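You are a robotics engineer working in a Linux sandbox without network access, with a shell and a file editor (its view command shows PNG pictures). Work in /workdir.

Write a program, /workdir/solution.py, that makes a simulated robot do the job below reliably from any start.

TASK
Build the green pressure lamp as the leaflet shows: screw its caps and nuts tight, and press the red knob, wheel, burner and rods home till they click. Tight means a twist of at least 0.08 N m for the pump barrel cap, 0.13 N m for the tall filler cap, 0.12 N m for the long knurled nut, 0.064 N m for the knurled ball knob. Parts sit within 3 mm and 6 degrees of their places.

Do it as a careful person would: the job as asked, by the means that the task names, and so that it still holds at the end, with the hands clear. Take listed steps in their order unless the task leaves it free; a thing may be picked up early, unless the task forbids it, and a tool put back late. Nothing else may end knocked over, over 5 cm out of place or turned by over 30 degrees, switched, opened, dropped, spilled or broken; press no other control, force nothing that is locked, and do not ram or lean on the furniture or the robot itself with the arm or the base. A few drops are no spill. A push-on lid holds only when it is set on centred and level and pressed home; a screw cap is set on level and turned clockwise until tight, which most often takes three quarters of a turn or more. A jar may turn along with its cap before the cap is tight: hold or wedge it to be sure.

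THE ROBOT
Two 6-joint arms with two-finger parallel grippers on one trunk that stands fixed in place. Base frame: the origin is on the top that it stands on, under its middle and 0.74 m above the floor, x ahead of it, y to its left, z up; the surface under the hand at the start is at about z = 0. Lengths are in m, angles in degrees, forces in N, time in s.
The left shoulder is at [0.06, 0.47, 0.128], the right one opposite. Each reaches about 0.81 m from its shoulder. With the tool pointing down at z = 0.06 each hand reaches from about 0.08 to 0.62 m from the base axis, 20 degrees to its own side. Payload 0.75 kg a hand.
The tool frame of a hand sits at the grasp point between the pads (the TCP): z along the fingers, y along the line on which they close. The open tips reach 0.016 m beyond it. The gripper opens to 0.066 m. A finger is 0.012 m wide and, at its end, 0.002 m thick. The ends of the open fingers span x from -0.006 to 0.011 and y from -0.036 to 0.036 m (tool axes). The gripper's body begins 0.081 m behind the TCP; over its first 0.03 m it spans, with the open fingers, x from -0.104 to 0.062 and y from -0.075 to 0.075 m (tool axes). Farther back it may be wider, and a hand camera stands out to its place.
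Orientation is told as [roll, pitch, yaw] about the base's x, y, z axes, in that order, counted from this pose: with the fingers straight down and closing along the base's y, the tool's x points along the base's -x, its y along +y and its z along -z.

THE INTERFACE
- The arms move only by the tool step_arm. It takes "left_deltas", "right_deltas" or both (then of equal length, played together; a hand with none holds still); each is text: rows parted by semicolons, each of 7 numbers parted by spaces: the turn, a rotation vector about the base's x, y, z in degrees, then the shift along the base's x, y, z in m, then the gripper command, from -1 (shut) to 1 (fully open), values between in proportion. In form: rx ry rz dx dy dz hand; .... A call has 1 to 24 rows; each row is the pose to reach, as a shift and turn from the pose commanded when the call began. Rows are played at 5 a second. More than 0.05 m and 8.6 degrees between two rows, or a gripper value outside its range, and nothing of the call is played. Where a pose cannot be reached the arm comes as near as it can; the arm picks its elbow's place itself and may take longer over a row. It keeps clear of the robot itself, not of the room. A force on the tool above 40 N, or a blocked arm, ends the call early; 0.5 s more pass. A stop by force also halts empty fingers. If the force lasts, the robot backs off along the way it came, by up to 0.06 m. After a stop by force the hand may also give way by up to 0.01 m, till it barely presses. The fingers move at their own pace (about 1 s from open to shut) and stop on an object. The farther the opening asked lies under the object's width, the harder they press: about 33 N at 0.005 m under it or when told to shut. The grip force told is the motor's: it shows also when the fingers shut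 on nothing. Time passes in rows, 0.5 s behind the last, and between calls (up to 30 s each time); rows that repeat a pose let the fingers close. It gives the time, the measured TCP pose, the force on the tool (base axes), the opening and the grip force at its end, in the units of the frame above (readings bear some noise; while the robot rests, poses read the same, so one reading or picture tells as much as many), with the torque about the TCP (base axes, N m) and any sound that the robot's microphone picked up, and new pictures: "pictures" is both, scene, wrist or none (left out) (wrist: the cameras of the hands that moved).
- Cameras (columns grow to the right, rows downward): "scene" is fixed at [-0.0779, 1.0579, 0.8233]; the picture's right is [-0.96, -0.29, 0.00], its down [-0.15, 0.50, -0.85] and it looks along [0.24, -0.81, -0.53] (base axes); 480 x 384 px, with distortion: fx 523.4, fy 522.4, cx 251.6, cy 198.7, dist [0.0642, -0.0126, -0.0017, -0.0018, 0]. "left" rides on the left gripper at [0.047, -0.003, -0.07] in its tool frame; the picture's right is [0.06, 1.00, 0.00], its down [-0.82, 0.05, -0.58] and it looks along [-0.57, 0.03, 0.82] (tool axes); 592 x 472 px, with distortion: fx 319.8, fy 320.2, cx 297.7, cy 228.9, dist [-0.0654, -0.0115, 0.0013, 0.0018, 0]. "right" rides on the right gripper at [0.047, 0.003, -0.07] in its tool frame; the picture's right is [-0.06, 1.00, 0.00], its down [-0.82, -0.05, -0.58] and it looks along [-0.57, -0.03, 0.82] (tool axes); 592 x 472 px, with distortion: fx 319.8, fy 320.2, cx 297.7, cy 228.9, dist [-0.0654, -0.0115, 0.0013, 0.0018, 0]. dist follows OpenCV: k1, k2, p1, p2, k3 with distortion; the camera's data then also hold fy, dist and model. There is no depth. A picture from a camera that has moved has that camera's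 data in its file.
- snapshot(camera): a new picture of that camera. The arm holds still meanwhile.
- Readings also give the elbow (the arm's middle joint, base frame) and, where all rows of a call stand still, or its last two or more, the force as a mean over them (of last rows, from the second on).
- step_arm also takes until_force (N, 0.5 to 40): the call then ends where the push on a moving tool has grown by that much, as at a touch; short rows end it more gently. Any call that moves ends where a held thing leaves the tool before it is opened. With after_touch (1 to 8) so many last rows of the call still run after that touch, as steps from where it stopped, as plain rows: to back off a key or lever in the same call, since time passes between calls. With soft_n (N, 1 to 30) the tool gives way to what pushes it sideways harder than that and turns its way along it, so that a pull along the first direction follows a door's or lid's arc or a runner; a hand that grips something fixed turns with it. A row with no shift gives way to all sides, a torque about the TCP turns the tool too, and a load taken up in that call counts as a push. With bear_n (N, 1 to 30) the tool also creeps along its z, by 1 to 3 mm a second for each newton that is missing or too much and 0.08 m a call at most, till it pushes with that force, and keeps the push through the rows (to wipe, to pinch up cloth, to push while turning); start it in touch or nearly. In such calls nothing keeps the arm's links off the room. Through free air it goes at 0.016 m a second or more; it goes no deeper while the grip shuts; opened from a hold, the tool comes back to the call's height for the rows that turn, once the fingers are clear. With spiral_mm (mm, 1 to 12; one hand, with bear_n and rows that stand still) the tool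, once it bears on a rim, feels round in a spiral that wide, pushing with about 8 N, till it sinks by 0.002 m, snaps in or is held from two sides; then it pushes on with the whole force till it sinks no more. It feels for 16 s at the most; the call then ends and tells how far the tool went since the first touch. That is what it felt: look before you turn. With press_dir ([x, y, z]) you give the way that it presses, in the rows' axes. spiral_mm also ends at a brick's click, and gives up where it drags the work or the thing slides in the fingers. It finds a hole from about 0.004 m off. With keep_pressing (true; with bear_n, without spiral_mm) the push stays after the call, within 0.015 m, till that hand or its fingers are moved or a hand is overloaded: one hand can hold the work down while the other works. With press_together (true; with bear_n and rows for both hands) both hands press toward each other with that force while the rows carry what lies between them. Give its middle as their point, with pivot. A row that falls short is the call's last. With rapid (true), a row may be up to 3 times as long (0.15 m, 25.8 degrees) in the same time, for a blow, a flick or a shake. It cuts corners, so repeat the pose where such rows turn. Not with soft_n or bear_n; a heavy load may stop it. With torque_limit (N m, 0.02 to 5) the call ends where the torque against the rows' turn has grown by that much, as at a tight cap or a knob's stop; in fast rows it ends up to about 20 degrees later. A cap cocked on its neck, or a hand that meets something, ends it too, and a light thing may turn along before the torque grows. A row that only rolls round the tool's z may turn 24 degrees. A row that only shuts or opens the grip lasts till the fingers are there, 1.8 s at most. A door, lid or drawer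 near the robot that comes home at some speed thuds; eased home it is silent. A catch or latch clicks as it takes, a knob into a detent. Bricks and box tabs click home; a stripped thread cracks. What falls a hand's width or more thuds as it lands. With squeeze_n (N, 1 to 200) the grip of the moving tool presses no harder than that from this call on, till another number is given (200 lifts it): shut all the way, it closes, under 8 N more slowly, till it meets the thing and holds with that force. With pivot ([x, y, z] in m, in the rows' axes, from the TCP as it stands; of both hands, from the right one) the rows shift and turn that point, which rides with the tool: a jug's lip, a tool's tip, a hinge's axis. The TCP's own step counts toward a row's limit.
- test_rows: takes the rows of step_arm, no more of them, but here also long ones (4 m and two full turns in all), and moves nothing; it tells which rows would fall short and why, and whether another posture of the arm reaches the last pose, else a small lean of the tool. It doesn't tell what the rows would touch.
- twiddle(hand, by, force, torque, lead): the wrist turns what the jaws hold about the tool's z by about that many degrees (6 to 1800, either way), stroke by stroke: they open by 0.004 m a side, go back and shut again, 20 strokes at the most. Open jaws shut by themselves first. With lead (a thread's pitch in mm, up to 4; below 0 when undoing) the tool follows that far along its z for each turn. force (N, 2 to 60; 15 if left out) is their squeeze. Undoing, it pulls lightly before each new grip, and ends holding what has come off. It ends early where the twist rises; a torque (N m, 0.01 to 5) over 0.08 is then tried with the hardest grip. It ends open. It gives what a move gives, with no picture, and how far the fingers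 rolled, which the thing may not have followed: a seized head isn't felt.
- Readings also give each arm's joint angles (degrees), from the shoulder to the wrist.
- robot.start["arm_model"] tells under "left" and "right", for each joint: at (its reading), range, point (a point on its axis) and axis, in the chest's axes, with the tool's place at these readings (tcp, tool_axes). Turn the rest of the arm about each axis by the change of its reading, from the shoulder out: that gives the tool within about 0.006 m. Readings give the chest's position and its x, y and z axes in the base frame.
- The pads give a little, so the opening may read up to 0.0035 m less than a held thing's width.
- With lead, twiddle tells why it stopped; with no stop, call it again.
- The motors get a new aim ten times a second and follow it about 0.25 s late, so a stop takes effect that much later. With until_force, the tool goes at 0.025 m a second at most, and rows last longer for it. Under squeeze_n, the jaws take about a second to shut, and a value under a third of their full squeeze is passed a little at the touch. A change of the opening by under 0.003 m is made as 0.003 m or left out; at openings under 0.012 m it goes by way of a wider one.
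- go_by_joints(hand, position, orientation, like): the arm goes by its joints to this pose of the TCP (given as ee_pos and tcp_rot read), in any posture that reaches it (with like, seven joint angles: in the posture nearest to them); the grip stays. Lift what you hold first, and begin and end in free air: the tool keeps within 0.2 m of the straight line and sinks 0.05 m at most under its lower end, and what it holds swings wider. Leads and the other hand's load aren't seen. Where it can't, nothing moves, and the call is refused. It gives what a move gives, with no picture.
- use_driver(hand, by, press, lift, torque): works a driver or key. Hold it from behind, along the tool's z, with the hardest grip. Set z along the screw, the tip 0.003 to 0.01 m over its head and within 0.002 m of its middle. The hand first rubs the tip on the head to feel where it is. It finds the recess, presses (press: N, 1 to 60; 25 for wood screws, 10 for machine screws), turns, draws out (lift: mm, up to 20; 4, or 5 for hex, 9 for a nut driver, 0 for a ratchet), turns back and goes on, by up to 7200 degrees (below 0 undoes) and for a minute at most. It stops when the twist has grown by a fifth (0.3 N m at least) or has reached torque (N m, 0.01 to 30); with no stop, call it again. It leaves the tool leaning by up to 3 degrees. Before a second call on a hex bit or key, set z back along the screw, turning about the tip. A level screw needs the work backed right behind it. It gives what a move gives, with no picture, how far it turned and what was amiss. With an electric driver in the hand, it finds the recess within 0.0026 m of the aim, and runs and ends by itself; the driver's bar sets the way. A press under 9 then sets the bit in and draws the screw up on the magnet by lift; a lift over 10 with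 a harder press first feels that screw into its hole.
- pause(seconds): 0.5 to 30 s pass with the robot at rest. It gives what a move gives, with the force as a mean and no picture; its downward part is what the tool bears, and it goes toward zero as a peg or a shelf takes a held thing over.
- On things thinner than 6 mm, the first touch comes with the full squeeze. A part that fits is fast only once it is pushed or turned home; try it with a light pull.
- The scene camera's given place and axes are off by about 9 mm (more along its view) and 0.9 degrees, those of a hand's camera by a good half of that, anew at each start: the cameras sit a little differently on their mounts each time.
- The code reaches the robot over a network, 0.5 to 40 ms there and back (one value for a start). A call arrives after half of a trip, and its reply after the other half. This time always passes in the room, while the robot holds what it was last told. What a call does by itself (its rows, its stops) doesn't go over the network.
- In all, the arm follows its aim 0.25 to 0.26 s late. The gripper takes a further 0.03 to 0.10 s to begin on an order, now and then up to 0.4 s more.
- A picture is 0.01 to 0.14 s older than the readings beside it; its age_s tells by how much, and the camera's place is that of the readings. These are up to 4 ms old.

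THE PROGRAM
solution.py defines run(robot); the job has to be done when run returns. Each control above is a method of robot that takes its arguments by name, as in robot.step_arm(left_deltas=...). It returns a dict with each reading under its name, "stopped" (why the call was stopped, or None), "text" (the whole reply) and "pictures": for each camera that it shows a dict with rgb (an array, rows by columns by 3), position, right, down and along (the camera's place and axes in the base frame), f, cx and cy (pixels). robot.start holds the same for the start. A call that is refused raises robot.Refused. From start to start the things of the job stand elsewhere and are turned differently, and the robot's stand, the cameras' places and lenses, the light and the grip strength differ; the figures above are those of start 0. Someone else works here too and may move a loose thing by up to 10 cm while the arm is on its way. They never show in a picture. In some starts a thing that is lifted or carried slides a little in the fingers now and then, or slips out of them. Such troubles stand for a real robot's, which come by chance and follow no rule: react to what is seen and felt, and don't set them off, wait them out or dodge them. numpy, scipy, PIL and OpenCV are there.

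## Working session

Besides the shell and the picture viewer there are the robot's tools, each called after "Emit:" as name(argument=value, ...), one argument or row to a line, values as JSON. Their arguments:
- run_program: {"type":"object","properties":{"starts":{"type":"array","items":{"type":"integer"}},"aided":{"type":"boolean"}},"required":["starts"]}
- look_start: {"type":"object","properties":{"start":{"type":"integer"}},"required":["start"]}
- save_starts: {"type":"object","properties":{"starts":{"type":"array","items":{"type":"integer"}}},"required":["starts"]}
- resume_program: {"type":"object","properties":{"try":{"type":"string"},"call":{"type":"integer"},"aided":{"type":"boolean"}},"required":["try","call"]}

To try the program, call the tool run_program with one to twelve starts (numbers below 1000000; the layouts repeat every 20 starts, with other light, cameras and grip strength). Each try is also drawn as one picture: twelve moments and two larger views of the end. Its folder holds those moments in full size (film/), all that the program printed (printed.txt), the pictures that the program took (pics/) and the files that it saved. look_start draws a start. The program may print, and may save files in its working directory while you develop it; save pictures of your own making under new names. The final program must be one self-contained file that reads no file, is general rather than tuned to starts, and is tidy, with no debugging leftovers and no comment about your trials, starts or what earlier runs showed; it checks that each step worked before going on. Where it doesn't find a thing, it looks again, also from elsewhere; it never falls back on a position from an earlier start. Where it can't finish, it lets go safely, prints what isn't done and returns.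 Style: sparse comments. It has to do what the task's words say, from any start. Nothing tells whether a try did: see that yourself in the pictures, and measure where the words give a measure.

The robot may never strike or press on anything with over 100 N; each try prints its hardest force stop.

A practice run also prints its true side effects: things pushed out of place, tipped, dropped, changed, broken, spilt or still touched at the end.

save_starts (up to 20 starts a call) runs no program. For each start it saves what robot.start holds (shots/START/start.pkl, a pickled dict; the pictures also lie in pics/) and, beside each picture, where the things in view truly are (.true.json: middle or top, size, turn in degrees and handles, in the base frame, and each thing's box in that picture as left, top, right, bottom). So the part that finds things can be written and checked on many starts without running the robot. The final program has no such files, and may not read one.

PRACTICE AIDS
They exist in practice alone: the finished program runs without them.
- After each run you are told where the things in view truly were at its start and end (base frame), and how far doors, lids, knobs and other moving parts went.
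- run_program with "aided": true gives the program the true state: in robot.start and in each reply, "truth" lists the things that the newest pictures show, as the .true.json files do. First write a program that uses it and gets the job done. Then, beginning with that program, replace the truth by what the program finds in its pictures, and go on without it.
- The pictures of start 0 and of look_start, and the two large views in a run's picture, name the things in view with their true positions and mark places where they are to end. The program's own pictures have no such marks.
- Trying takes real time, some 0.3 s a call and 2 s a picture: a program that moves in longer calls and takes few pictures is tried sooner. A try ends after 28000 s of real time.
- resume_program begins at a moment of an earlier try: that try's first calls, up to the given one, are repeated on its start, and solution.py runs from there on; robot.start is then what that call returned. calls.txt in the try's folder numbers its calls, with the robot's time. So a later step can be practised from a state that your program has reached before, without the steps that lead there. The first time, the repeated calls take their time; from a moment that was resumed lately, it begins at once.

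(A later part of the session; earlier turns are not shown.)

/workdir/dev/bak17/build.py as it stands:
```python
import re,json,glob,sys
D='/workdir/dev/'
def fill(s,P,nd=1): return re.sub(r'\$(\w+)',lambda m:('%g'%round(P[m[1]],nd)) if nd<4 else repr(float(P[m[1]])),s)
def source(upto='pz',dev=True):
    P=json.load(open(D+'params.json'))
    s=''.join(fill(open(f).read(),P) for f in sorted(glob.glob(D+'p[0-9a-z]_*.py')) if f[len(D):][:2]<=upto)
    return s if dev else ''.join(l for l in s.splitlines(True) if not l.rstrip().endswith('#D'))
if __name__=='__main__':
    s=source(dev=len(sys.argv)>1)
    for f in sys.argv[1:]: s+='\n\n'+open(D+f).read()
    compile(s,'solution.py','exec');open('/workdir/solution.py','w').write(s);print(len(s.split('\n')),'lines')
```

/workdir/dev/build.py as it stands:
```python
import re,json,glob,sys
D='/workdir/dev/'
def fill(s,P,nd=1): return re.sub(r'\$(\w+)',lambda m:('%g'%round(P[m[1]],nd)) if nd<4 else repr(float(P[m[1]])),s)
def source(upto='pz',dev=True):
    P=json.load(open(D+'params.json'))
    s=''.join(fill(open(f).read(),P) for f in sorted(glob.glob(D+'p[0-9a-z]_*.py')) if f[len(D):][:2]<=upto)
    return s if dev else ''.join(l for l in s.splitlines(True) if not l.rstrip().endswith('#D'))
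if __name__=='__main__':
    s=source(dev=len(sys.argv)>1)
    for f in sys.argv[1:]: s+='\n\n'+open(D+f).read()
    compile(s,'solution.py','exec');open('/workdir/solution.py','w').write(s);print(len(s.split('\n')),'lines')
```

View /workdir/runs/018_start93/film.png

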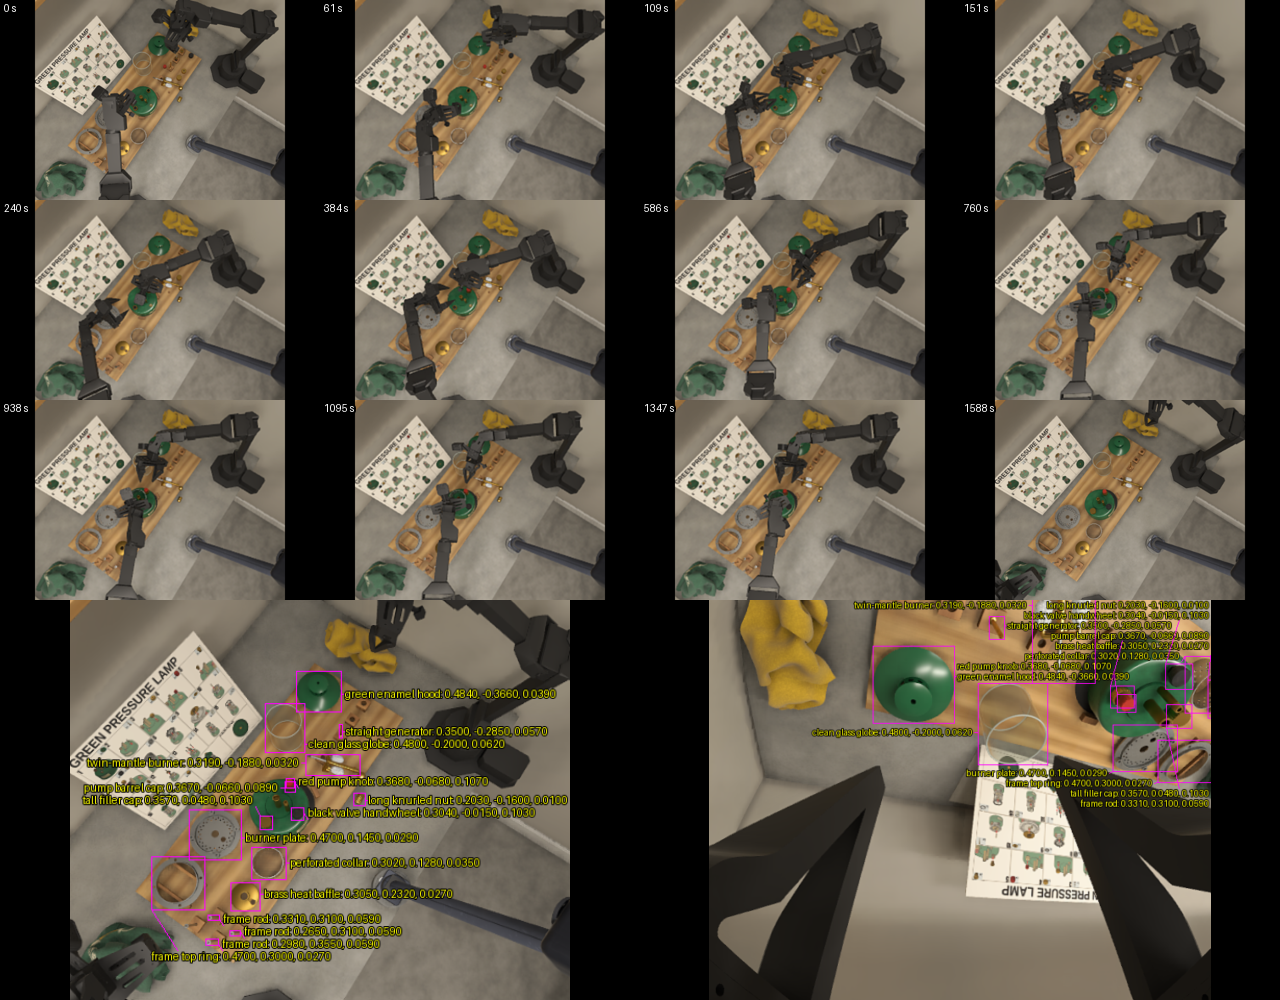

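```bash
cd /workdir/dev; cp -r /workdir/dev /tmp/bak18_tmp 2>/dev/null; mkdir -p bak18; cp p*.py params.json dbg.py build.py bak18/; rm -rf /tmp/bak18_tmp; wc -l p*.py; cat pa_hands.py
```

```text
   102 p0_head.py
   117 p1_shapes.py
    98 p2_models.py
   185 p3_view.py
   229 p4_arm.py
   211 p5_world.py
   204 p6_find.py
   256 p7_plan.py
   138 p8_survey.py
   303 p9_grasp.py
   343 pa_hands.py
    96 pb_job.py
  2282 total


# ---------------------------------------------------------------- handling

GIVE = 1 / np.array([60, 265, 300, 15, 45, 15])


def slippage(arm, shift, turn):
    """How a held part may have slid and swung between the pads."""
    L = lever(PAD - arm.held.local[:3, 3])
    return L @ spread(shift * np.array([1, 0.1, 1]), turn * np.array([0.7, 1, 0.35])) @ L.T


def observe(arm, part, near, far, shove=0):
    """Looks at a part with both cameras; the tank may have been shoved by some millimetres."""
    world, tank = arm.world, arm.world.things['tank']
    views = [world.snap(arm.other), world.snap(arm)]
    if shove:
        world.jostle(shove)
        track(views, tank, spread(0, 0), spread([7, 7, 0], [0, 0, 6]))
    if shove > 1:
        spin(views, tank, 36)
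        world.jostle(1.5)
        world.fit(views, world.stack(tank), 0.3)
    for view in views:
        view.placed = world.register(view)
    if part is arm.held:
        world.fit(views[:1], arm.fingers, 0.45, spread(0.2, 0.2))
    found = track(views, part, near, far)
    say('   observe', part.name, found, pose(part.T), 'local', pose(part.local))  #D
    return found


def check_load(arm, grip, scale=0.3, swings=()):
    """Finds how the part lies in the fingers; it may have swung by some of the angles."""
    world, part = arm.world, arm.held
    if not grip.holds(arm):
        raise Trouble(f'the {part.name} has slipped out')
    if observe(arm, part, slippage(arm, scale, 1.5 * scale), slippage(arm, 5, 10)) or not len(swings):
        return
    views, known = [arm.other.view, arm.view], [t for t in world.things.values() if t is not part]
    ghosts = [part.at(arm.T @ frame(PAD, rot(Y * angle)) @ shifted(part.local, -PAD)) for angle in swings]
    shares = [share * count / (count + 10) for share, count in (polish(g, views, known, spread(3, 5)) for g in ghosts)]
    say('   swings', np.array(shares))  #D
    if max(shares) > enough(part):
        part.local = inv(arm.T) @ ghosts[np.argmax(shares)].T
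        track(views, part, slippage(arm, 1.5, 3) + spread(0.5, 1), slippage(arm, 5, 10))


def approach(arm, grip, part, grasp, seated=False):
    """Brings the open fingers round the part."""
    travel(arm, arm.solve(shifted(part.T @ grasp, headroom(grip, part) * Z)), min(grip.wide, OPEN))
    view, far = look(arm), spread([6, 6, 0.5], np.array([2, 2, 8]) + 5 * np.abs(part.T[:3, 2]))
    if not seated and not track([view], part, spread([0.7, 0.7, 0.2], 0.7), far):
        arm.world.lose(part)
        raise Trouble(f'the {part.name} is not where it was')
    line(arm, shifted(part.T @ grasp, 15 * MM * Z))
    track([look(arm)], part, spread(0.2, 0.2), spread([1, 1, 0.3], 0.5) if seated else spread([2, 2, 0.3], 1))
    steer(arm, shifted(part.T @ grasp, 10 * MM * Z), PAD, 2, 3 * MM)
    goal = shifted(part.T @ grasp, -1.2 * MM * Z)
    if lower(arm, goal, PAD) > 3.5 * MM:
        raise Trouble(f'the fingers do not get round the {part.name}')
    if arm.force[2] < 7:
        steer(arm, goal, PAD, 2)
    say('   at grasp', pose(inv(part.T @ grasp) @ arm.T))  #D


def close(arm, grip, part, squeeze=HARD):
    arm.grip(0, squeeze_n=squeeze)
    say('   gripped', 'opening %.1f' % (arm.opening / MM), arm.force)  #D
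    if grip.width and not grip.holds(arm):
        raise Trouble(f'the {part.name} is not between the fingers')


def unthread(world, step):
    """How far the part has to rise to be clear of the lamp."""
    d = world.things[step.name].T[:3, 3] - step.place.pose(world)[:3, 3]
    return max(step.place.lift(world) - d[2], 0) * (norm(d[:2]) < 15 * MM)


def take(arm, step, part, grasp):
    """Grips the part and lifts it."""
    approach(arm, step.grip, part, grasp)
    close(arm, step.grip, part)
    local, rise = inv(arm.T) @ part.T, max(headroom(step.grip, part), unthread(arm.world, step))
    arm.held, part.firm = part, False
    part.local = shifted(local, -Y * apply(local, apply(grasp, PAD))[1])
    arm.world.put(part.name, part.local, slippage(arm, 1, 2) + spread(0.3, 0.7), arm)
    line(arm, shifted(arm.T, rise * Z), 8 * MM)


def bear(arm, force):
    """Makes the hand push down with about that force."""
    middle, play = arm.lag(arm.q)
    arm.slack = -np.sign(force * arm.J[2]) * [0, 1, 1, 0, 0, 0]
    arm.send([chain(arm.q + middle + arm.idle + arm.slack * play - force * GIVE * arm.J[2])[0]])


def relax(arm):
    bear(arm, 0)


def push(arm, most):
    """Pushes down, ever harder, until there is a click."""
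    start = apply(arm.T, PAD)
    for force in range(6, most + 1, 3):
        if arm.world.clicked() or norm(arm.force) > 35 or norm(apply(arm.T, PAD) - start) > 14 * MM:
            break
        bear(arm, force)
        say('     press', force, (apply(arm.T, PAD) - start) / MM, arm.force, (angles(arm.command) - arm.q) / DEG, arm.world.sounds)  #D


def release(arm, grip, host):
    part = arm.held
    relax(arm)
    T = part.T
    arm.grip(grip.loose)
    arm.held = None
    arm.world.put(part.name, inv(host.T) @ T, spread(1, 2), host)


def bring(arm, grip, place, falls):
    """Takes the held part through its gates and down to its place."""
    world, part = arm.world, arm.held

    def over(height):
        R = place.pose(world, part)[:3, :3]
        return frame(apply(world.things[guide].T, point) + (height - mouth) * Z, R) @ inv(part.local)

    def tip():
        return apply(part.local, mouth * Z)

    for k, (mouth, guide, point) in enumerate(place.gates):
        for height in (9 * MM, 4.5 * MM):
            if above(arm, over(height), tip()) > -1.5 * MM or not k:
                if k:
                    lower(arm, over(height), tip())
                else:
                    line(arm, over(np.clip(above(arm, over(0), tip()), height, height + 3 * MM)), 8 * MM)
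                steer(arm, over(height), tip(), 2, 2 * MM)
                check_load(arm, grip)
        room, last = place.heights(world)[k], k == len(place.gates) - 1
        depth, beyond = (room, -0.5 * MM if falls else 6 * MM) if last else (3 * MM, 0)
        for attempt in range(6):
            aside = heading(2.4 * attempt) * 0.45 * MM * max(attempt - 1, 0) ** 0.7
            steer(arm, shifted(over(2 * MM), aside), tip())
            say('   gate', k, pose(part.T), 'off', (apply(arm.T, tip()) - apply(over(0), tip())) / MM)  #D
            short = lower(arm, shifted(over(-depth - beyond), aside), tip()) - beyond
            say('   down', pose(part.T), 'short %.1f' % (short / MM), arm.force)  #D
            if short < min(0.5 * depth, 3 * MM) + 3 * MM * falls:
                if depth > 8 * MM:
                    check_load(arm, grip, 1)
                if depth <= 8 * MM or above(arm, over(0), tip()) < -0.3 * depth:
                    break
            relax(arm)
            world.jostle(1)
            line(arm, shifted(arm.T, (5 * MM - above(arm, over(0), tip())) * Z), 6 * MM)
            check_load(arm, grip, 1)
        else:
            raise Trouble(f'the {part.name} does not go on')
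    world.jostle(0.7)


def move(world, step, plan):
    """Takes the part, unless it is in hand already, and puts it at the plan's place."""
    arm, grip, part, swings = plan.arm, step.grip, world.things[step.name], np.arange(-60, 61, 10) * DEG

    def post_watcher():
        gates = plan.place.heights(world)
        stages = [shifted(plan.target, h * Z) for h in (gates[-1] + 6 * MM, gates[0] * (len(gates) > 1))]
        postures = column(arm, plan.target @ plan.grasp, plan.lift) + column(arm, part.T @ plan.grasp, headroom(grip, part))
        watch(arm.other, part, stages, plan.grasp, grip.width, postures)

    post_watcher()
    if arm.held is None:
        take(arm, step, part, plan.grasp)
        check_load(arm, grip, 1, swings)
    for _ in range(3):
        slid = gap(inv(part.local), plan.grasp)
        if norm(slid[:3]) > 5 * MM or norm(slid[3:]) > 8 * DEG:
            plan = choose(world, step)
            post_watcher()
        before = part.local
        travel(arm, arm.solve(shifted(plan.target, plan.lift * Z) @ inv(part.local)))
        check_load(arm, grip, 1, swings)
        if norm(gap(inv(part.local), inv(before))[:3]) < 4 * MM:
            break
    falls = step.falls and plan.place is step.place
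    bring(arm, grip, plan.place, falls)
    if step.ledge is grip and plan.place is step.place and step.rests(world):
        push(arm, 21)
    release(arm, grip, world.things[plan.place.host])
    sunk = plan.place.pose(world)[2, 3] - part.T[2, 3]
    part.local = shifted(part.local, (sunk - step.deeper if falls else max(sunk, 0)) * Z)
    withdraw(arm)
    part.firm = observe(arm, part, spread(0.3, 0.5), spread([4, 4, 2 + 5 * falls], 4))


# ---------------------------------------------------------------- pressing and screwing

STIFF, FIRM, SPARE = 0.07, 0.1, 0.085
PITCH = 1.15 * MM


def get_hold(world, step, turning):
    """Brings the arm that suits best round a part that rests in its place. Gives it, its grasp and its stroke."""
    part, grip, choices = world.things[step.name], step.grip if turning else step.ledge, []
    for arm in world.arms:
        G = rolls(arm, grip, part) if turning else grasps(grip)
        cost, Q = reaches(arm, grip, part, G)
        cost, angle = sweeps(cost + 130 * G[..., 2, 1] ** 2 + TILTS[:, None] / (20 * DEG), Q) if turning else (
            cost + np.abs(LEANS)[:, None, None] / (15 * DEG), np.zeros(cost.shape))
        k = np.unravel_index(cost.argmin(), cost.shape)
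        say('  hold', arm.side, 'cost %.1f lean %.0f turn %.0f angle %.0f' % (cost[k], (TILTS if turning else LEANS)[k[0]] / DEG, k[-1] * (7.5 if turning else 15), angle[k] / DEG), Q[k] / DEG)  #D
        choices.append((cost[k], arm, G[k], angle[k]))
    cost, arm, grasp, angle = min(choices, key=lambda choice: choice[0])
    if not np.isfinite(cost):
        raise Trouble(f'neither arm can get at the {part.name}')
    postures = [arm.solve(part.T @ grasp @ frame(R=rot(Z * a))) for a in np.linspace(0, angle, 7)]
    watch(arm.other, part, [part.T], grasp, grip.width, postures + column(arm, part.T @ grasp, headroom(grip, part)))
    approach(arm, grip, part, grasp, True)
    return arm, grasp, angle


def press(world, step):
    """Presses a part home."""
    part, grip = world.things[step.name], step.ledge
    arm, grasp, _ = get_hold(world, step, False)
    close(arm, grip, part)
    if step.offset(world)[2] > 2.5 * DEG and not step.twist:
        part.local = inv(part.parent.T) @ step.place.pose(world, part)
        steer(arm, part.T @ grasp, PAD, 3, 3 * MM)
    lower(arm, shifted(part.T @ grasp, -8 * MM * Z), PAD)
    push(arm, 48)
    relax(arm)
    arm.grip(grip.loose)
    withdraw(arm)
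    step.settle(world, step.deeper * (step.twist > 0 or not world.clicked()))
    observe(arm, part, spread([0.3, 0.3, 1], 1), spread(1, 2), 1.5)
    if not world.clicked():
        raise Trouble(f'the {part.name} does not click')


class Stroke:
    """One turn of a cap, made with the last joint alone."""

    def __init__(self, arm):
        self.arm, self.start, self.angle = arm, arm.q[5], 0.0

    def twist(self):
        """The torque that the hand turns with, beyond its joint's friction."""
        return -self.arm.moment @ self.arm.reading[:3, 2] - 0.05

    def to(self, angle, pace=8 * DEG, **options):
        """Turns clockwise to an angle from the start; returns whether the hand was let through."""
        arm = self.arm
        turns = np.linspace(0, angle - self.angle, 2 + int(abs(angle - self.angle) / pace))
        free = arm.send([arm.command @ frame(R=rot(Z * a)) for a in turns[1:]], **options)
        self.angle = angle if free else arm.q[5] - self.start
        say('     turn', free, '%.1f %.1f' % (self.angle / DEG, (arm.q[5] - self.start) / DEG), apply(arm.T, AXLE) / MM, arm.force, 'twist %.2f lag %.2f op %.1f' % (self.twist(), (angles(arm.command) - arm.q)[5] / DEG, arm.opening / MM), truly())  #D
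        return free

    def tighten(self, angle, twist, stiff, pace=4 * DEG, weight=0):
        """Turns fast while the cap runs freely. Once it is stiff, the hand bears down to keep the tank from turning
        along, and turns in small steps until the cap takes well over the twist or the fingers slide on it.
        Returns the most that it took."""
        last, most, slow, strained = 0.0, 0.0, 5 * stiff, 0
        while self.angle < angle + (5 if slow else -1) * DEG and strained < 8 and most < twist + SPARE:
            if slow and weight:
                bear(self.arm, weight)
                self.angle, weight = self.arm.q[5] - self.start, 0
            if slow:
                self.to(self.angle + 1.5 * DEG)
            elif not self.to(min(self.angle + 16 * pace, angle), pace, torque_limit=0.11):
                slow = 6
            last, most = self.twist(), max(most, (last + self.twist()) / 2)
            slow = max(slow - 1, 4 * (last > STIFF))
            strained += most > max(twist, FIRM)
        return most


def turn_firmly(arm, step, angle, low, stiff):
    """One stroke with the hardest grip. Gives the stroke and the twist that the part bore."""
    relax(arm)
    close(arm, step.grip, arm.world.things[step.name])
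    stroke = Stroke(arm)
    borne = stroke.tighten(angle, step.twist, stiff, (4 if low else 14) * DEG, 65 * step.twist)
    relax(arm)
    return stroke, borne


def turn_gently(arm, step, angle, low):
    """One stroke with a light grip, for a leaning hand pries at the part toward the stroke's end.
    The twist is tried at the stroke's start alone, once the part is low."""
    close(arm, step.grip, arm.world.things[step.name], 12 if low else 6)
    stroke = Stroke(arm)
    borne = stroke.tighten(3.5 * DEG, step.twist, True) if low else 0.0
    if borne < STIFF:
        stroke.to(angle, 5 * DEG, torque_limit=0.08, squeeze_n=6)
    return stroke, borne


def poise(arm, goal):
    """Brings the hand back to the goal if it has strayed, and else leaves it at rest."""
    for allowed in np.linspace(1.3, 3, 8) * MM:
        if norm((apply(arm.T, AXLE) - apply(goal, AXLE)) * [1, 1, 0.8]) < allowed or not creep(arm, goal, AXLE):
            break
    say('     poised', (apply(arm.T, AXLE) - apply(goal, AXLE)) / MM)  #D


def screw(world, step):
    """Turns the part clockwise, stroke by stroke, until it is down and bears its twist."""
    part, tank = world.things[step.name], world.things['tank']
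    arm, grasp, angle = get_hold(world, step, True)
    borne, held = 0.0, 0
    for turns in np.arange(0, 10, angle / (2 * np.pi)):
        low = step.offset(world)[1] < 1.4 * MM
        if step.ledge:
            poise(arm, shifted(part.T @ grasp, 1 * MM * Z))
            stroke, borne = turn_gently(arm, step, angle, low or turns > 6.5)
        else:
            stroke, borne = turn_firmly(arm, step, angle, low, borne > STIFF)
        world.fixed.add(step.name)
        held = (held + (borne > max(step.twist, FIRM))) * (borne > STIFF)
        tight = held == 3 or borne > step.twist + SPARE
        arm.grip(step.grip.loose)
        part.local = shifted(part.local, -PITCH * stroke.angle / (2 * np.pi) * Z * (step.offset(world)[1] > 0))
        observe(arm, part, spread([0.2, 0.2, 0.6], [0.3, 0.3, 0]), spread([1, 1, 2], [1, 1, 0]), 1 + (borne > STIFF))
        step.settle(world, step.deeper)
        say('   stroke', tight, 'borne %.2f' % borne, pose(part.local), 'tank', pose(tank.T), truly())  #D
        if tight or world.popped():
            break
        stroke.to(0, 22 * DEG)
        if not step.ledge:
            # The tank creeps along with the cap; gripping a little to one side draws it back.
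            back = np.cross(part.T[:3, 3] - tank.T[:3, 3], Z) * np.clip(rotvec(tank.T[:3, :3])[2] / 4, -DEG, DEG)
            steer(arm, shifted(part.T @ grasp, back - 1 * MM * Z), AXLE, 3)
    withdraw(arm)
    observe(arm, part, spread(0.5, 0.5), spread([1, 1, 2], 1), 1.5)
    if world.popped():
        raise Trouble(f'what the {part.name} is screwed to has come loose')
    if not tight or step.offset(world)[1] > 2 * MM:
        raise Trouble(f'the {part.name} is not tight')
```

```bash
cd /workdir/dev; cat pb_job.py; cat p9_grasp.py
```

```text
# ---------------------------------------------------------------- the job

TRIES = 10


def free_hand(arm, step):
    """Gets the hand out of whatever it was at. What it holds is put down at a station, or else right where it is."""
    world, part, grip = arm.world, arm.held, step.grip
    relax(arm)
    if part is not None and grip.holds(arm):
        try:
            line(arm, shifted(arm.T, (unthread(world, step) + 1 * MM) * Z), 8 * MM)
            return move(world, step, choose(world, step, direct=False))
        except Trouble:
            if arm.held is not None and grip.holds(arm):
                lower(arm, shifted(arm.T, -arm.T[2, 3] * Z), PAD)
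                release(arm, grip, world.board)
    if arm.held is not None:
        arm.held = None
        world.lose(part)
    if arm.hand < -0.99:
        arm.grip(max(arm.opening + 6 * MM, grip.loose))
    if Room(arm).margins(arm.q[None], arm.opening)[0] < 0.7 * WIDE:
        withdraw(arm)


def set_in(world, step):
    """Takes the part a stage nearer to its place; returns whether it rests there."""
    if step.name not in world.things:
        seek(world, step)
    part = world.things[step.name]
    if part.parent not in world.arms:
        if not part.firm or (part.parent is None and (part.T[2, 2] < 0.9 or part.name == 'ball')):
            inspect(world, part)
        if step.rests(world):
            return True
    length = 2 * part.middle[2]
    if length < 40 * MM and part.parent not in world.arms and not any(
            np.isfinite(reaches(arm, step.grip, part, grasps(step.grip))[0]).any() for arm in world.arms):
        step = step.by_ends(length)
    move(world, step, choose(world, step))
    part.firm = part.firm and (step.rests(world) or part.parent is world.board)
    return part.firm and step.rests(world)


def advance(world, step):
    """Does the next thing for this part; returns whether the part is done."""
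    if step.ledge and world.clicked() and step.name in world.things:
        world.fixed.add(step.name)
        # A rod that has clicked home on its way, in another rod's socket, changes places with that one.
        foot = world.things[step.name].T[:3, 3]
        owner = min((s for s in STEPS if s.grip is step.grip), key=lambda s: norm(s.place.pose(world)[:3, 3] - foot))
        owner.place, step.place = step.place, owner.place
    if step.name not in world.fixed and not set_in(world, step):
        return False
    step.settle(world, step.deeper)
    if step.ledge and (world.popped() if step.twist else not world.clicked()):
        press(world, step)
    if step.twist:
        screw(world, step)
    step.settle(world, 0)
    return True


def build_in(world, step):
    world.sounds.clear()
    world.setbacks = 0
    for _ in range(TRIES):
        try:
            if advance(world, step):
                return True
        except world.troubles as trouble:
            print(f'{step.name}: {trouble}')
            say('TROUBLE', trouble, '' if isinstance(trouble, Trouble) else traceback.format_exc())  #D
            world.setbacks += 1
            world.kit[step.name].firm = False
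            for arm in sorted(world.arms, key=lambda arm: arm.held is None):
                with contextlib.suppress(*world.troubles):
                    free_hand(arm, step)
    return False


def run(robot):
    world, todo = World(robot), list(STEPS)
    try:
        survey(world)
        while todo and build_in(world, todo[0]):
            todo.pop(0)
    except world.troubles as trouble:
        print(trouble)
    for arm in world.arms:
        with contextlib.suppress(*world.troubles):
            park(arm)
    print('Not done: ' + ', '.join(step.name for step in todo) if todo else 'The lamp is built.')


# ---------------------------------------------------------------- the leaflet (millimetres and degrees)

class Place:
    """A pose in the frame of a host. A part gets there from above, through gates: at each, a height on its own axis
    (the mouth) meets a point of another thing. A turn by period makes no difference (0: no turn does)."""

    def __init__(self, host, local, gates, period=0):
        self.host, self.local, self.period = host, local, period
        self.gates = [(mouth * MM, guide, np.array(point) * MM) for mouth, guide, point in gates]

    def pose(self, world, part=None):
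        """The place in the board's frame, turned as nearly as may be like the part."""
        T = world.things[self.host].T @ self.local
        if part is None:
            return T
        R = T[:3, :3].T @ swing(part.T[:3, 2], T[:3, 2]) @ part.T[:3, :3]
        yaw = np.arctan2(R[1, 0], R[0, 0]) / DEG
        return T @ spot(0, 0, 0, self.period * round(yaw / self.period) if self.period else yaw)

    def heights(self, world):
        """How far above the place the part meets each gate."""
        level = self.pose(world)[2, 3]
        return [apply(world.things[guide].T, point)[2] - mouth - level for mouth, guide, point in self.gates]

    def lift(self, world):
        return max(self.heights(world)) + 18 * MM


class Grip:
    """The fingers close on width, radius away from the part's axis, and reach down to the height low; or else they
    close on its two ends. Open, they have to pass the width span; they let go with some ease."""

    def __init__(self, width, low, radius=0.0, span=0.0, ease=6.0, endwise=False):
        self.width, self.low, self.radius, self.endwise = width * MM, low * MM, radius * MM, endwise
        self.wide, self.loose = (max(width, span) + 8) * MM, (max(width, span) + ease) * MM

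    def holds(self, arm):
        return max(0.93 * self.width - 3.7 * MM, 0.8 * MM) < arm.opening < self.width + 3 * MM


class Step:
    """One part: where on the tank it is set down, and how much deeper it then goes: screwed to a twist,
    pressed with the fingers on a ledge, or by its own weight. Till then it may stand askew by lean.
    A part with both twist and ledge is screwed to a push fit, which may come loose."""

    def __init__(self, name, at, gates, grip, period=0, deeper=0.0, twist=0.0, ledge=None, lean=2):
        self.name, self.place, self.grip = name, Place('tank', spot(*at), gates, period), grip
        self.deeper, self.twist, self.ledge, self.lean = deeper * MM, twist, ledge, lean * DEG
        self.falls = bool(deeper and not twist and not ledge)

    def offset(self, world):
        """How far the part is from its final place: sideways, upward and in angle."""
        part = world.things[self.name]
        d = gap(part.T, self.place.pose(world, part))
        return norm(d[:2]), d[2] + self.deeper, norm(d[3:])

    def by_ends(self, length):
        """The same step, with the part gripped by its two ends."""
        twin = copy.copy(self)
        twin.grip = Grip(length / MM, length / MM / 2, endwise=True)
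        return twin

    def rests(self, world):
        """Whether the part is set down in its place."""
        aside, height, angle = self.offset(world)
        return aside < 3 * MM and -3 * MM < height < 2.5 * MM + self.deeper * (not self.falls) and angle < self.lean + 5 * DEG

    def settle(self, world, height):
        """Keeps what is thought of the part within the play of its place, up to a height above its final one."""
        part, play = world.things[self.name], np.repeat([1.2 * MM, self.lean if height else 2 * DEG], 3)
        seat = inv(part.parent.T) @ shifted(self.place.pose(world, part), -self.deeper * Z)
        part.local, part.firm = nudge(seat, gap(part.local, seat).clip(-play, play + np.r_[height * Z, 0 * Z])), True


PUMP, FILLER, VALVE, FEED, MIDDLE = (0, -58), (0, 58), (-58, 0), (-27, 0), (0, 0)
PISTON, JET, STEM = ('plunger', (0, 0, 64.6)), ('generator', (0, 0, 82)), ('burner', (0, 0, 156.7))
SHAFT = Grip(5.9, 66, span=10.4)
STEPS = [
    Step('plunger', (*PUMP, 28.2), [(0, 'tank', (*PUMP, 76))], Grip(5.9, 52)),
    Step('pump cap', (*PUMP, 72.7), [(0, *PISTON), (11, *PISTON), (0, 'tank', (*PUMP, 76))], Grip(27, 3.5),
         deeper=4.9, twist=0.08),
    Step('knob', (*PUMP, 87.6), [(0, *PISTON)], Grip(19.6, 3.5), deeper=1.5, ledge=Grip(0, 18.5)),
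    Step('strainer', (*FILLER, 67), [(0, 'tank', (*FILLER, 79.7))], Grip(20.9, 14.5)),
    Step('wheel', (*VALVE, 78), [(0, 'tank', (*VALVE, 84))], Grip(28.3, 3.5), deeper=1.8, ledge=Grip(0, 16.8)),
    Step('filler cap', (*FILLER, 74), [(0, 'strainer', (0, 0, 20.1)), (0, 'tank', (*FILLER, 79.7))], Grip(29, 8),
         deeper=4.8, twist=0.13),
    Step('collar', (*MIDDLE, 64), [(0, 'tank', (*MIDDLE, 126)), (0, 'tank', (*MIDDLE, 92))], Grip(1.9, 32, 39.1)),
    Step('plate', (*MIDDLE, 110.2), [(0, 'tank', (*MIDDLE, 126))], Grip(2.3, 3.8, 51.8), period=360),
    Step('baffle', (*MIDDLE, 113), [(0, 'tank', (*MIDDLE, 126))], Grip(25.7, 3.8), period=360),
    Step('generator', (*FEED, 116.2), [(0, 'tank', (*FEED, 126))], Grip(5.7, 52)),
    Step('nut', (*FEED, 120), [(0, *JET), (26, *JET), (0, 'tank', (*FEED, 129))], Grip(20.6, 15),
         deeper=5.2, twist=0.12),
    Step('burner', (*MIDDLE, 115.3), [(0, 'tank', (*MIDDLE, 123.1))], Grip(5.9, 103), period=360,
         deeper=1.7, ledge=Grip(5.9, 100)),
    *[Step(f'rod {k + 1}', (*at, 114), [(0, 'plate', (*at, 12.8))], SHAFT, deeper=1.5, ledge=SHAFT, lean=8)
      for k, at in enumerate(BOSSES)],
    Step('globe', (*MIDDLE, 112.6), [(0, *STEM), (0, 'plate', (0, 0, 105)), (0, 'plate', (0, 0, 8.5))],
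         Grip(2.6, 84, 47.8)),
    Step('ring', (*MIDDLE, 209), [(0, *STEM), (0, 'globe', (0, 0, 99))], Grip(2.1, 4, 51.8, ease=3.8),
         period=90, deeper=11.7),
    Step('hood', (*MIDDLE, 205.5), [(0, *STEM), (46, *STEM)], Grip(58, 37)),
    Step('ball', (*MIDDLE, 265.6), [(0, *STEM)], Grip(25, 9), deeper=6.1, twist=0.064, ledge=Grip(25, 9)),
]
ROD_RACKS = [spot(*at, 12) for at in (*ROD_RACK, (-10, -255))]
RACKS = {'plunger': [HOMES['plunger']], 'burner': [HOMES['burner']], 'generator': [HOMES['generator']],
         **{f'rod {k + 1}': ROD_RACKS for k in range(4)}}
ANCHORS = np.array([(-70, -240, 0), (-70, 160, 0), (-180, -110, 0)]) * MM


def stations(world, part, lying):
    """Free places where a part can be put down, to be taken afresh."""
    others = [t for t in world.things.values() if t is not part]
    if part.name in RACKS and not lying:
        places = [Place('board', T, [(0, 'board', (*T[:2, 3] / MM, 26))]) for T in RACKS[part.name]]
        if part.name.startswith('rod'):
            places += [step.place for step in STEPS if step.grip is SHAFT and step.name != part.name]
        return [place for place in places if all(norm(t.T[:3, 3] - place.pose(world)[:3, 3]) > 12 * MM for t in others)]
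    turns = [rot(Z * yaw * DEG) @ rot(Y * 90 * DEG) for yaw in range(0, 360, 45)] if lying else [np.eye(3)]
    cloud = (part.cloud - part.middle) @ turns[0].T
    clutter = cKDTree(np.vstack([apply(t.T, t.cloud)[:, :2] for t in others]))
    places = []
    for anchor in ANCHORS:
        spots = anchor + square(60, 10)
        room = clutter.query(spots[:, :2])[0] - norm(cloud[:, :2], axis=1).max()
        k = np.argmax(np.minimum(room, 30 * MM) - 0.15 * norm(spots - anchor, axis=1))
        for R in turns if room[k] > 8 * MM else ():
            T = frame(spots[k] + (floor(spots[k]) - cloud[:, 2].min()) * Z - R @ part.middle, R)
            places.append(Place('board', T, [(0, 'board', T[:3, 3] / MM + 6 * Z)]))
    return places


# ---------------------------------------------------------------- choosing grasps

LEANS, TURNS = np.arange(-170, 181, 10) * DEG, np.arange(24) * 15 * DEG
TILTS, ROLLS = np.arange(0, 41, 4) * DEG, np.arange(48) * 7.5 * DEG
PAD, AXLE = np.array([2.5, 0, 9.8]) * MM, np.array([0.5, 0, 9.8]) * MM
DEPTH, TIP = 5.5 * MM, 5.1 * MM


def grasps(grip):
    """The tool's poses in the part's frame, by lean, wall and turn."""
    if grip.endwise:
        R = (spins(Z, TURNS) @ spins(X, np.array([[-90], [90]]) * DEG))[None]
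        return frames(grip.low * Z - R @ PAD, R)
    lean, wall, turn = np.meshgrid(LEANS, (-1, 1) if grip.radius else (0,), TURNS, indexing='ij')
    R = spins(Z, turn) @ spins(Y, np.pi - lean)
    height = grip.low + np.maximum(DEPTH * np.cos(lean) + TIP * np.abs(np.sin(lean)), 3 * MM)
    return frames(height[..., None] * Z + wall[..., None] * grip.radius * R[..., 1] - R @ PAD, R)


def rolls(arm, grip, part):
    """The tool's poses in a cap's frame, by tilt toward the shoulder and by turn about the tool's own axis."""
    toward = apply(inv(part.T), arm.base[:3, 3])
    R = spins(unit(np.cross(Z, toward)), TILTS[:, None]) @ spins(Z, ROLLS + np.arctan2(*toward[1::-1])) @ rot(Y * np.pi)
    return frames((grip.low + DEPTH) * Z - R @ AXLE, R)


def rate(room, T, rise, opening):
    """The cost of each tool pose, reached from rise above it; infinite where it cannot be had. Also gives the postures."""
    shape, T = T.shape[:-2], T.reshape(-1, 4, 4)
    Q = np.array([room.arm.solve(frames(T[:, :3, 3] + h * Z, T[:, :3, :3])) for h in levels(rise)])
    cost = strain(Q).max(0) + (np.arccos(-T[:, 2, 2].clip(-1, 1)) / (45 * DEG)) ** 2 + 3 * T[:, 2, 1] ** 2
    cost[(T[:, 2, 2] > -0.15) | (np.abs(T[:, 2, 1]) > 0.6) | ~(np.ptp(Q, axis=0).max(1) < 70 * DEG)] = np.inf
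    tightest = np.full(len(T), 1.0)
    for postures in Q:
        k = np.flatnonzero(np.isfinite(cost) & (tightest > 1.2 * MM))
        tightest[k] = np.minimum(tightest[k], room.margins(postures[k], opening))
    cost += np.where(tightest > 1.2 * MM, 4 * np.exp(-np.abs(tightest) / (3 * MM)), np.inf)
    cost += RANDOM.random(len(cost)) * min(room.arm.world.setbacks, 3)
    return cost.reshape(shape), Q[0].reshape(*shape, 6)


def levels(rise):
    return np.linspace(0, rise, 3 + int(rise / 0.06))


def column(arm, T, rise):
    """The postures on the way up from a tool pose."""
    return list(arm.solve(np.array([shifted(T, h * Z) for h in levels(rise)])))


def headroom(grip, part):
    """How far the hand has to rise to be clear of the part."""
    return max(0.035, apply(part.T, part.cloud)[:, 2].max() - apply(part.T, Z * grip.low)[2] + 0.018)


def reaches(arm, grip, part, G):
    """The costs and postures of the grasps G of a part where it is."""
    return rate(Room(arm, [arm.other], [part, arm.world.board]), part.T @ G, headroom(grip, part), grip.wide)


def sweeps(cost, Q):
    """For each grasp of a cap: the cost of the best clockwise stroke that begins with it, and its angle."""
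    worst, best, angle = cost, np.full(cost.shape, np.inf), np.zeros(cost.shape)
    for n, swept in enumerate(ROLLS[1:25], 1):
        smooth = np.abs(np.roll(Q, n, -2) - np.roll(Q, n - 1, -2)).max(-1) < 40 * DEG
        worst = np.maximum(worst, np.where(smooth, np.roll(cost, n, -1), np.inf))
        better = worst + np.pi / swept < best
        best, angle = np.where(better, worst + np.pi / swept, best), np.where(better, swept, angle)
    return best, angle


class Plan:
    """The one of the grasps G that serves best both to take a part and to put it at a place."""

    def __init__(self, arm, grip, part, place, G, picks):
        world = arm.world
        self.arm, self.place, self.lift, target = arm, place, place.lift(world), place.pose(world)
        T = target @ G
        T[~np.isfinite(picks).any(-1)] = np.nan
        room = Room(arm, [arm.other, part], [part.at(target)] * (part is not arm.held) + [world.board])
        puts, Q = rate(room, T, self.lift, grip.loose)
        link = np.where((np.subtract.outer(np.arange(24), np.arange(24)) * 15) % (place.period or 15), np.inf, 0)
        total = picks[..., None] + puts[..., None, :] + link
        lean, wall, first, second = np.unravel_index(total.argmin(), total.shape)
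        self.cost, self.grasp = total.min(), G[lean, wall, first]
        self.target = T[lean, wall, second] @ inv(self.grasp)
        self.text = '%s to %s %s cost %.1f = %.1f + %.1f lean %.0f turn %.0f>%.0f %s' % (arm.side, place.host, pose(place.local), self.cost, picks[lean, wall, first], puts[lean, wall, second], LEANS[lean] / DEG, first * 15, second * 15, (Q[lean, wall, second] / DEG).round())  #D


def plans(world, grip, part, places):
    """The feasible ways to get the part to one of the places, the cheapest first."""
    found = []
    for arm in world.arms if places else ():
        if part is arm.held:
            G = frames(np.zeros(3), spins(Z, TURNS))[None, None] @ inv(part.local)
            picks = np.where(TURNS, np.inf, 0)[None, None]
        elif part is not arm.other.held:
            G = grasps(grip)
            picks = reaches(arm, grip, part, G)[0]
        if part is not arm.other.held and np.isfinite(picks).any():
            found += [Plan(arm, grip, part, place, G, picks) for place in places]
    return sorted((plan for plan in found if np.isfinite(plan.cost)), key=lambda plan: plan.cost)


def choose(world, step, direct=True):
    """The plan that takes the part to its place or, where no good grasp serves for that, to a station on the way."""
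    part = world.things[step.name]
    found = plans(world, step.grip, part, [step.place] * direct)[:1]
    for lying, good in ((False, 3.5 if step.grip is SHAFT else 7), (True, 12))[:2 - (part.name == 'burner')]:
        if any(plan.cost < good for plan in found):
            break
        for plan in plans(world, step.grip, part, stations(world, part, lying)):
            if any(other.cost < max(good, np.hypot(plan.cost, 3)) for other in found):
                break
            world.things[step.name] = ghost = part.at(plan.target)
            onward = plans(world, step.grip, ghost, [step.place])
            world.things[step.name] = part
            plan.cost = norm([plan.cost, 2, onward[0].cost if onward else 50])
            found.append(plan)
    if not found:
        raise Trouble(f'no grasp serves for the {step.name}')
    say('  plan', step.name, min(found, key=lambda plan: plan.cost).text, 'total %.1f' % min(plan.cost for plan in found))  #D
    return min(found, key=lambda plan: plan.cost)


def watch(arm, part, poses, grasp, opening, postures):
    """Brings the idle arm to where it best sees the part, held at the poses, and the lamp beside it.
    It keeps clear of the other arm's postures."""
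    worker, others, stages = arm.other, [t for t in arm.world.things.values() if t is not part], []
    lamp = np.vstack([apply(t.T, t.outline) for t in arm.world.stack(arm.world.things['tank']) if t is not part])[::7]

    def view_at(eye, q):
        view = copy.copy(eye.view)
        view.T = eye.posed(q)[0] @ eye.mount
        return view

    def insight(view, ghost, hiding):
        edges = Edges(view, [ghost], [ghost, *others, *hiding], 6.0)
        J = np.c_[edges.push, np.cross(edges.P - ghost.T[:3, 3], edges.push)]
        return J.T @ J * 15 / (len(J) + 40)

    def doubt(q):
        view, fingers = view_at(arm, q), arm.bulk(q, OPEN)[:2]
        deviations = [np.diag(np.linalg.inv(known + insight(view, ghost, hand + fingers))) ** 0.5
                      for ghost, hand, known in stages]
        rays = lamp[view.within(view.project(lamp))] - view.T[:3, 3]
        seen = cast([stages[0][0], *stages[0][1], *fingers], view.T[:3, 3], unit(rays))[0] > norm(rays, axis=1)
        return (np.average(deviations, 0, weights) @ np.r_[np.array([1, 1, 0.4]) / MM, np.array([0.4, 0.4, 0]) / DEG]
                + 2 * np.exp(-seen.sum() / 25))

    for T in poses:
        ghost, q = part.at(T), worker.solve(T @ grasp)
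        hand = worker.bulk(q, opening)
        stages.append((ghost, hand, np.linalg.inv(spread(2, 4)) + 0.1 * insight(view_at(worker, q), ghost, hand[:2])))
    weights = (3, 1)[:len(poses)]
    target = np.average([apply(T, 0.7 * part.middle) for T in poses], 0, weights)
    swept = [part.at(worker.posed(q)[0] @ inv(grasp)) for q in postures if np.isfinite(q).all()]
    room, tried = Room(arm, close=swept, postures=postures), []
    for distances in ((0.14, 0.18, 0.24, 0.33), (0.4, 0.48)):
        Q, _, far, roll = sights(arm, target, np.array(distances) + part.sizes.max() / 2, (14, 26, 38, 52))
        cost = 0.1 * np.abs(roll) + 0.3 * strain(Q) + 0.1 * norm((Q - arm.q) * STRAIN, axis=1)
        order = np.argsort(cost + 3 * far + RANDOM.random(len(Q)))[:900]
        for k in np.array_split(order, len(order) // 30 + 1):
            if len(tried) < 50:
                tried += [(cost[i] + doubt(Q[i]), i) for i in k[room.margins(Q[k], OPEN) > WIDE + 8 * MM]]
        if tried:
            say('  watch', len(tried), 'best %.2f' % min(tried)[0], 'own %.2f' % cost[min(tried)[1]], 'far %.2f' % far[min(tried)[1]], 'slope %.0f' % (np.arcsin(-_[min(tried)[1], 2]) / DEG))  #D
            return travel(arm, Q[min(tried)[1]], OPEN)
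    say('  watch PARKED')  #D
    park(arm)
```

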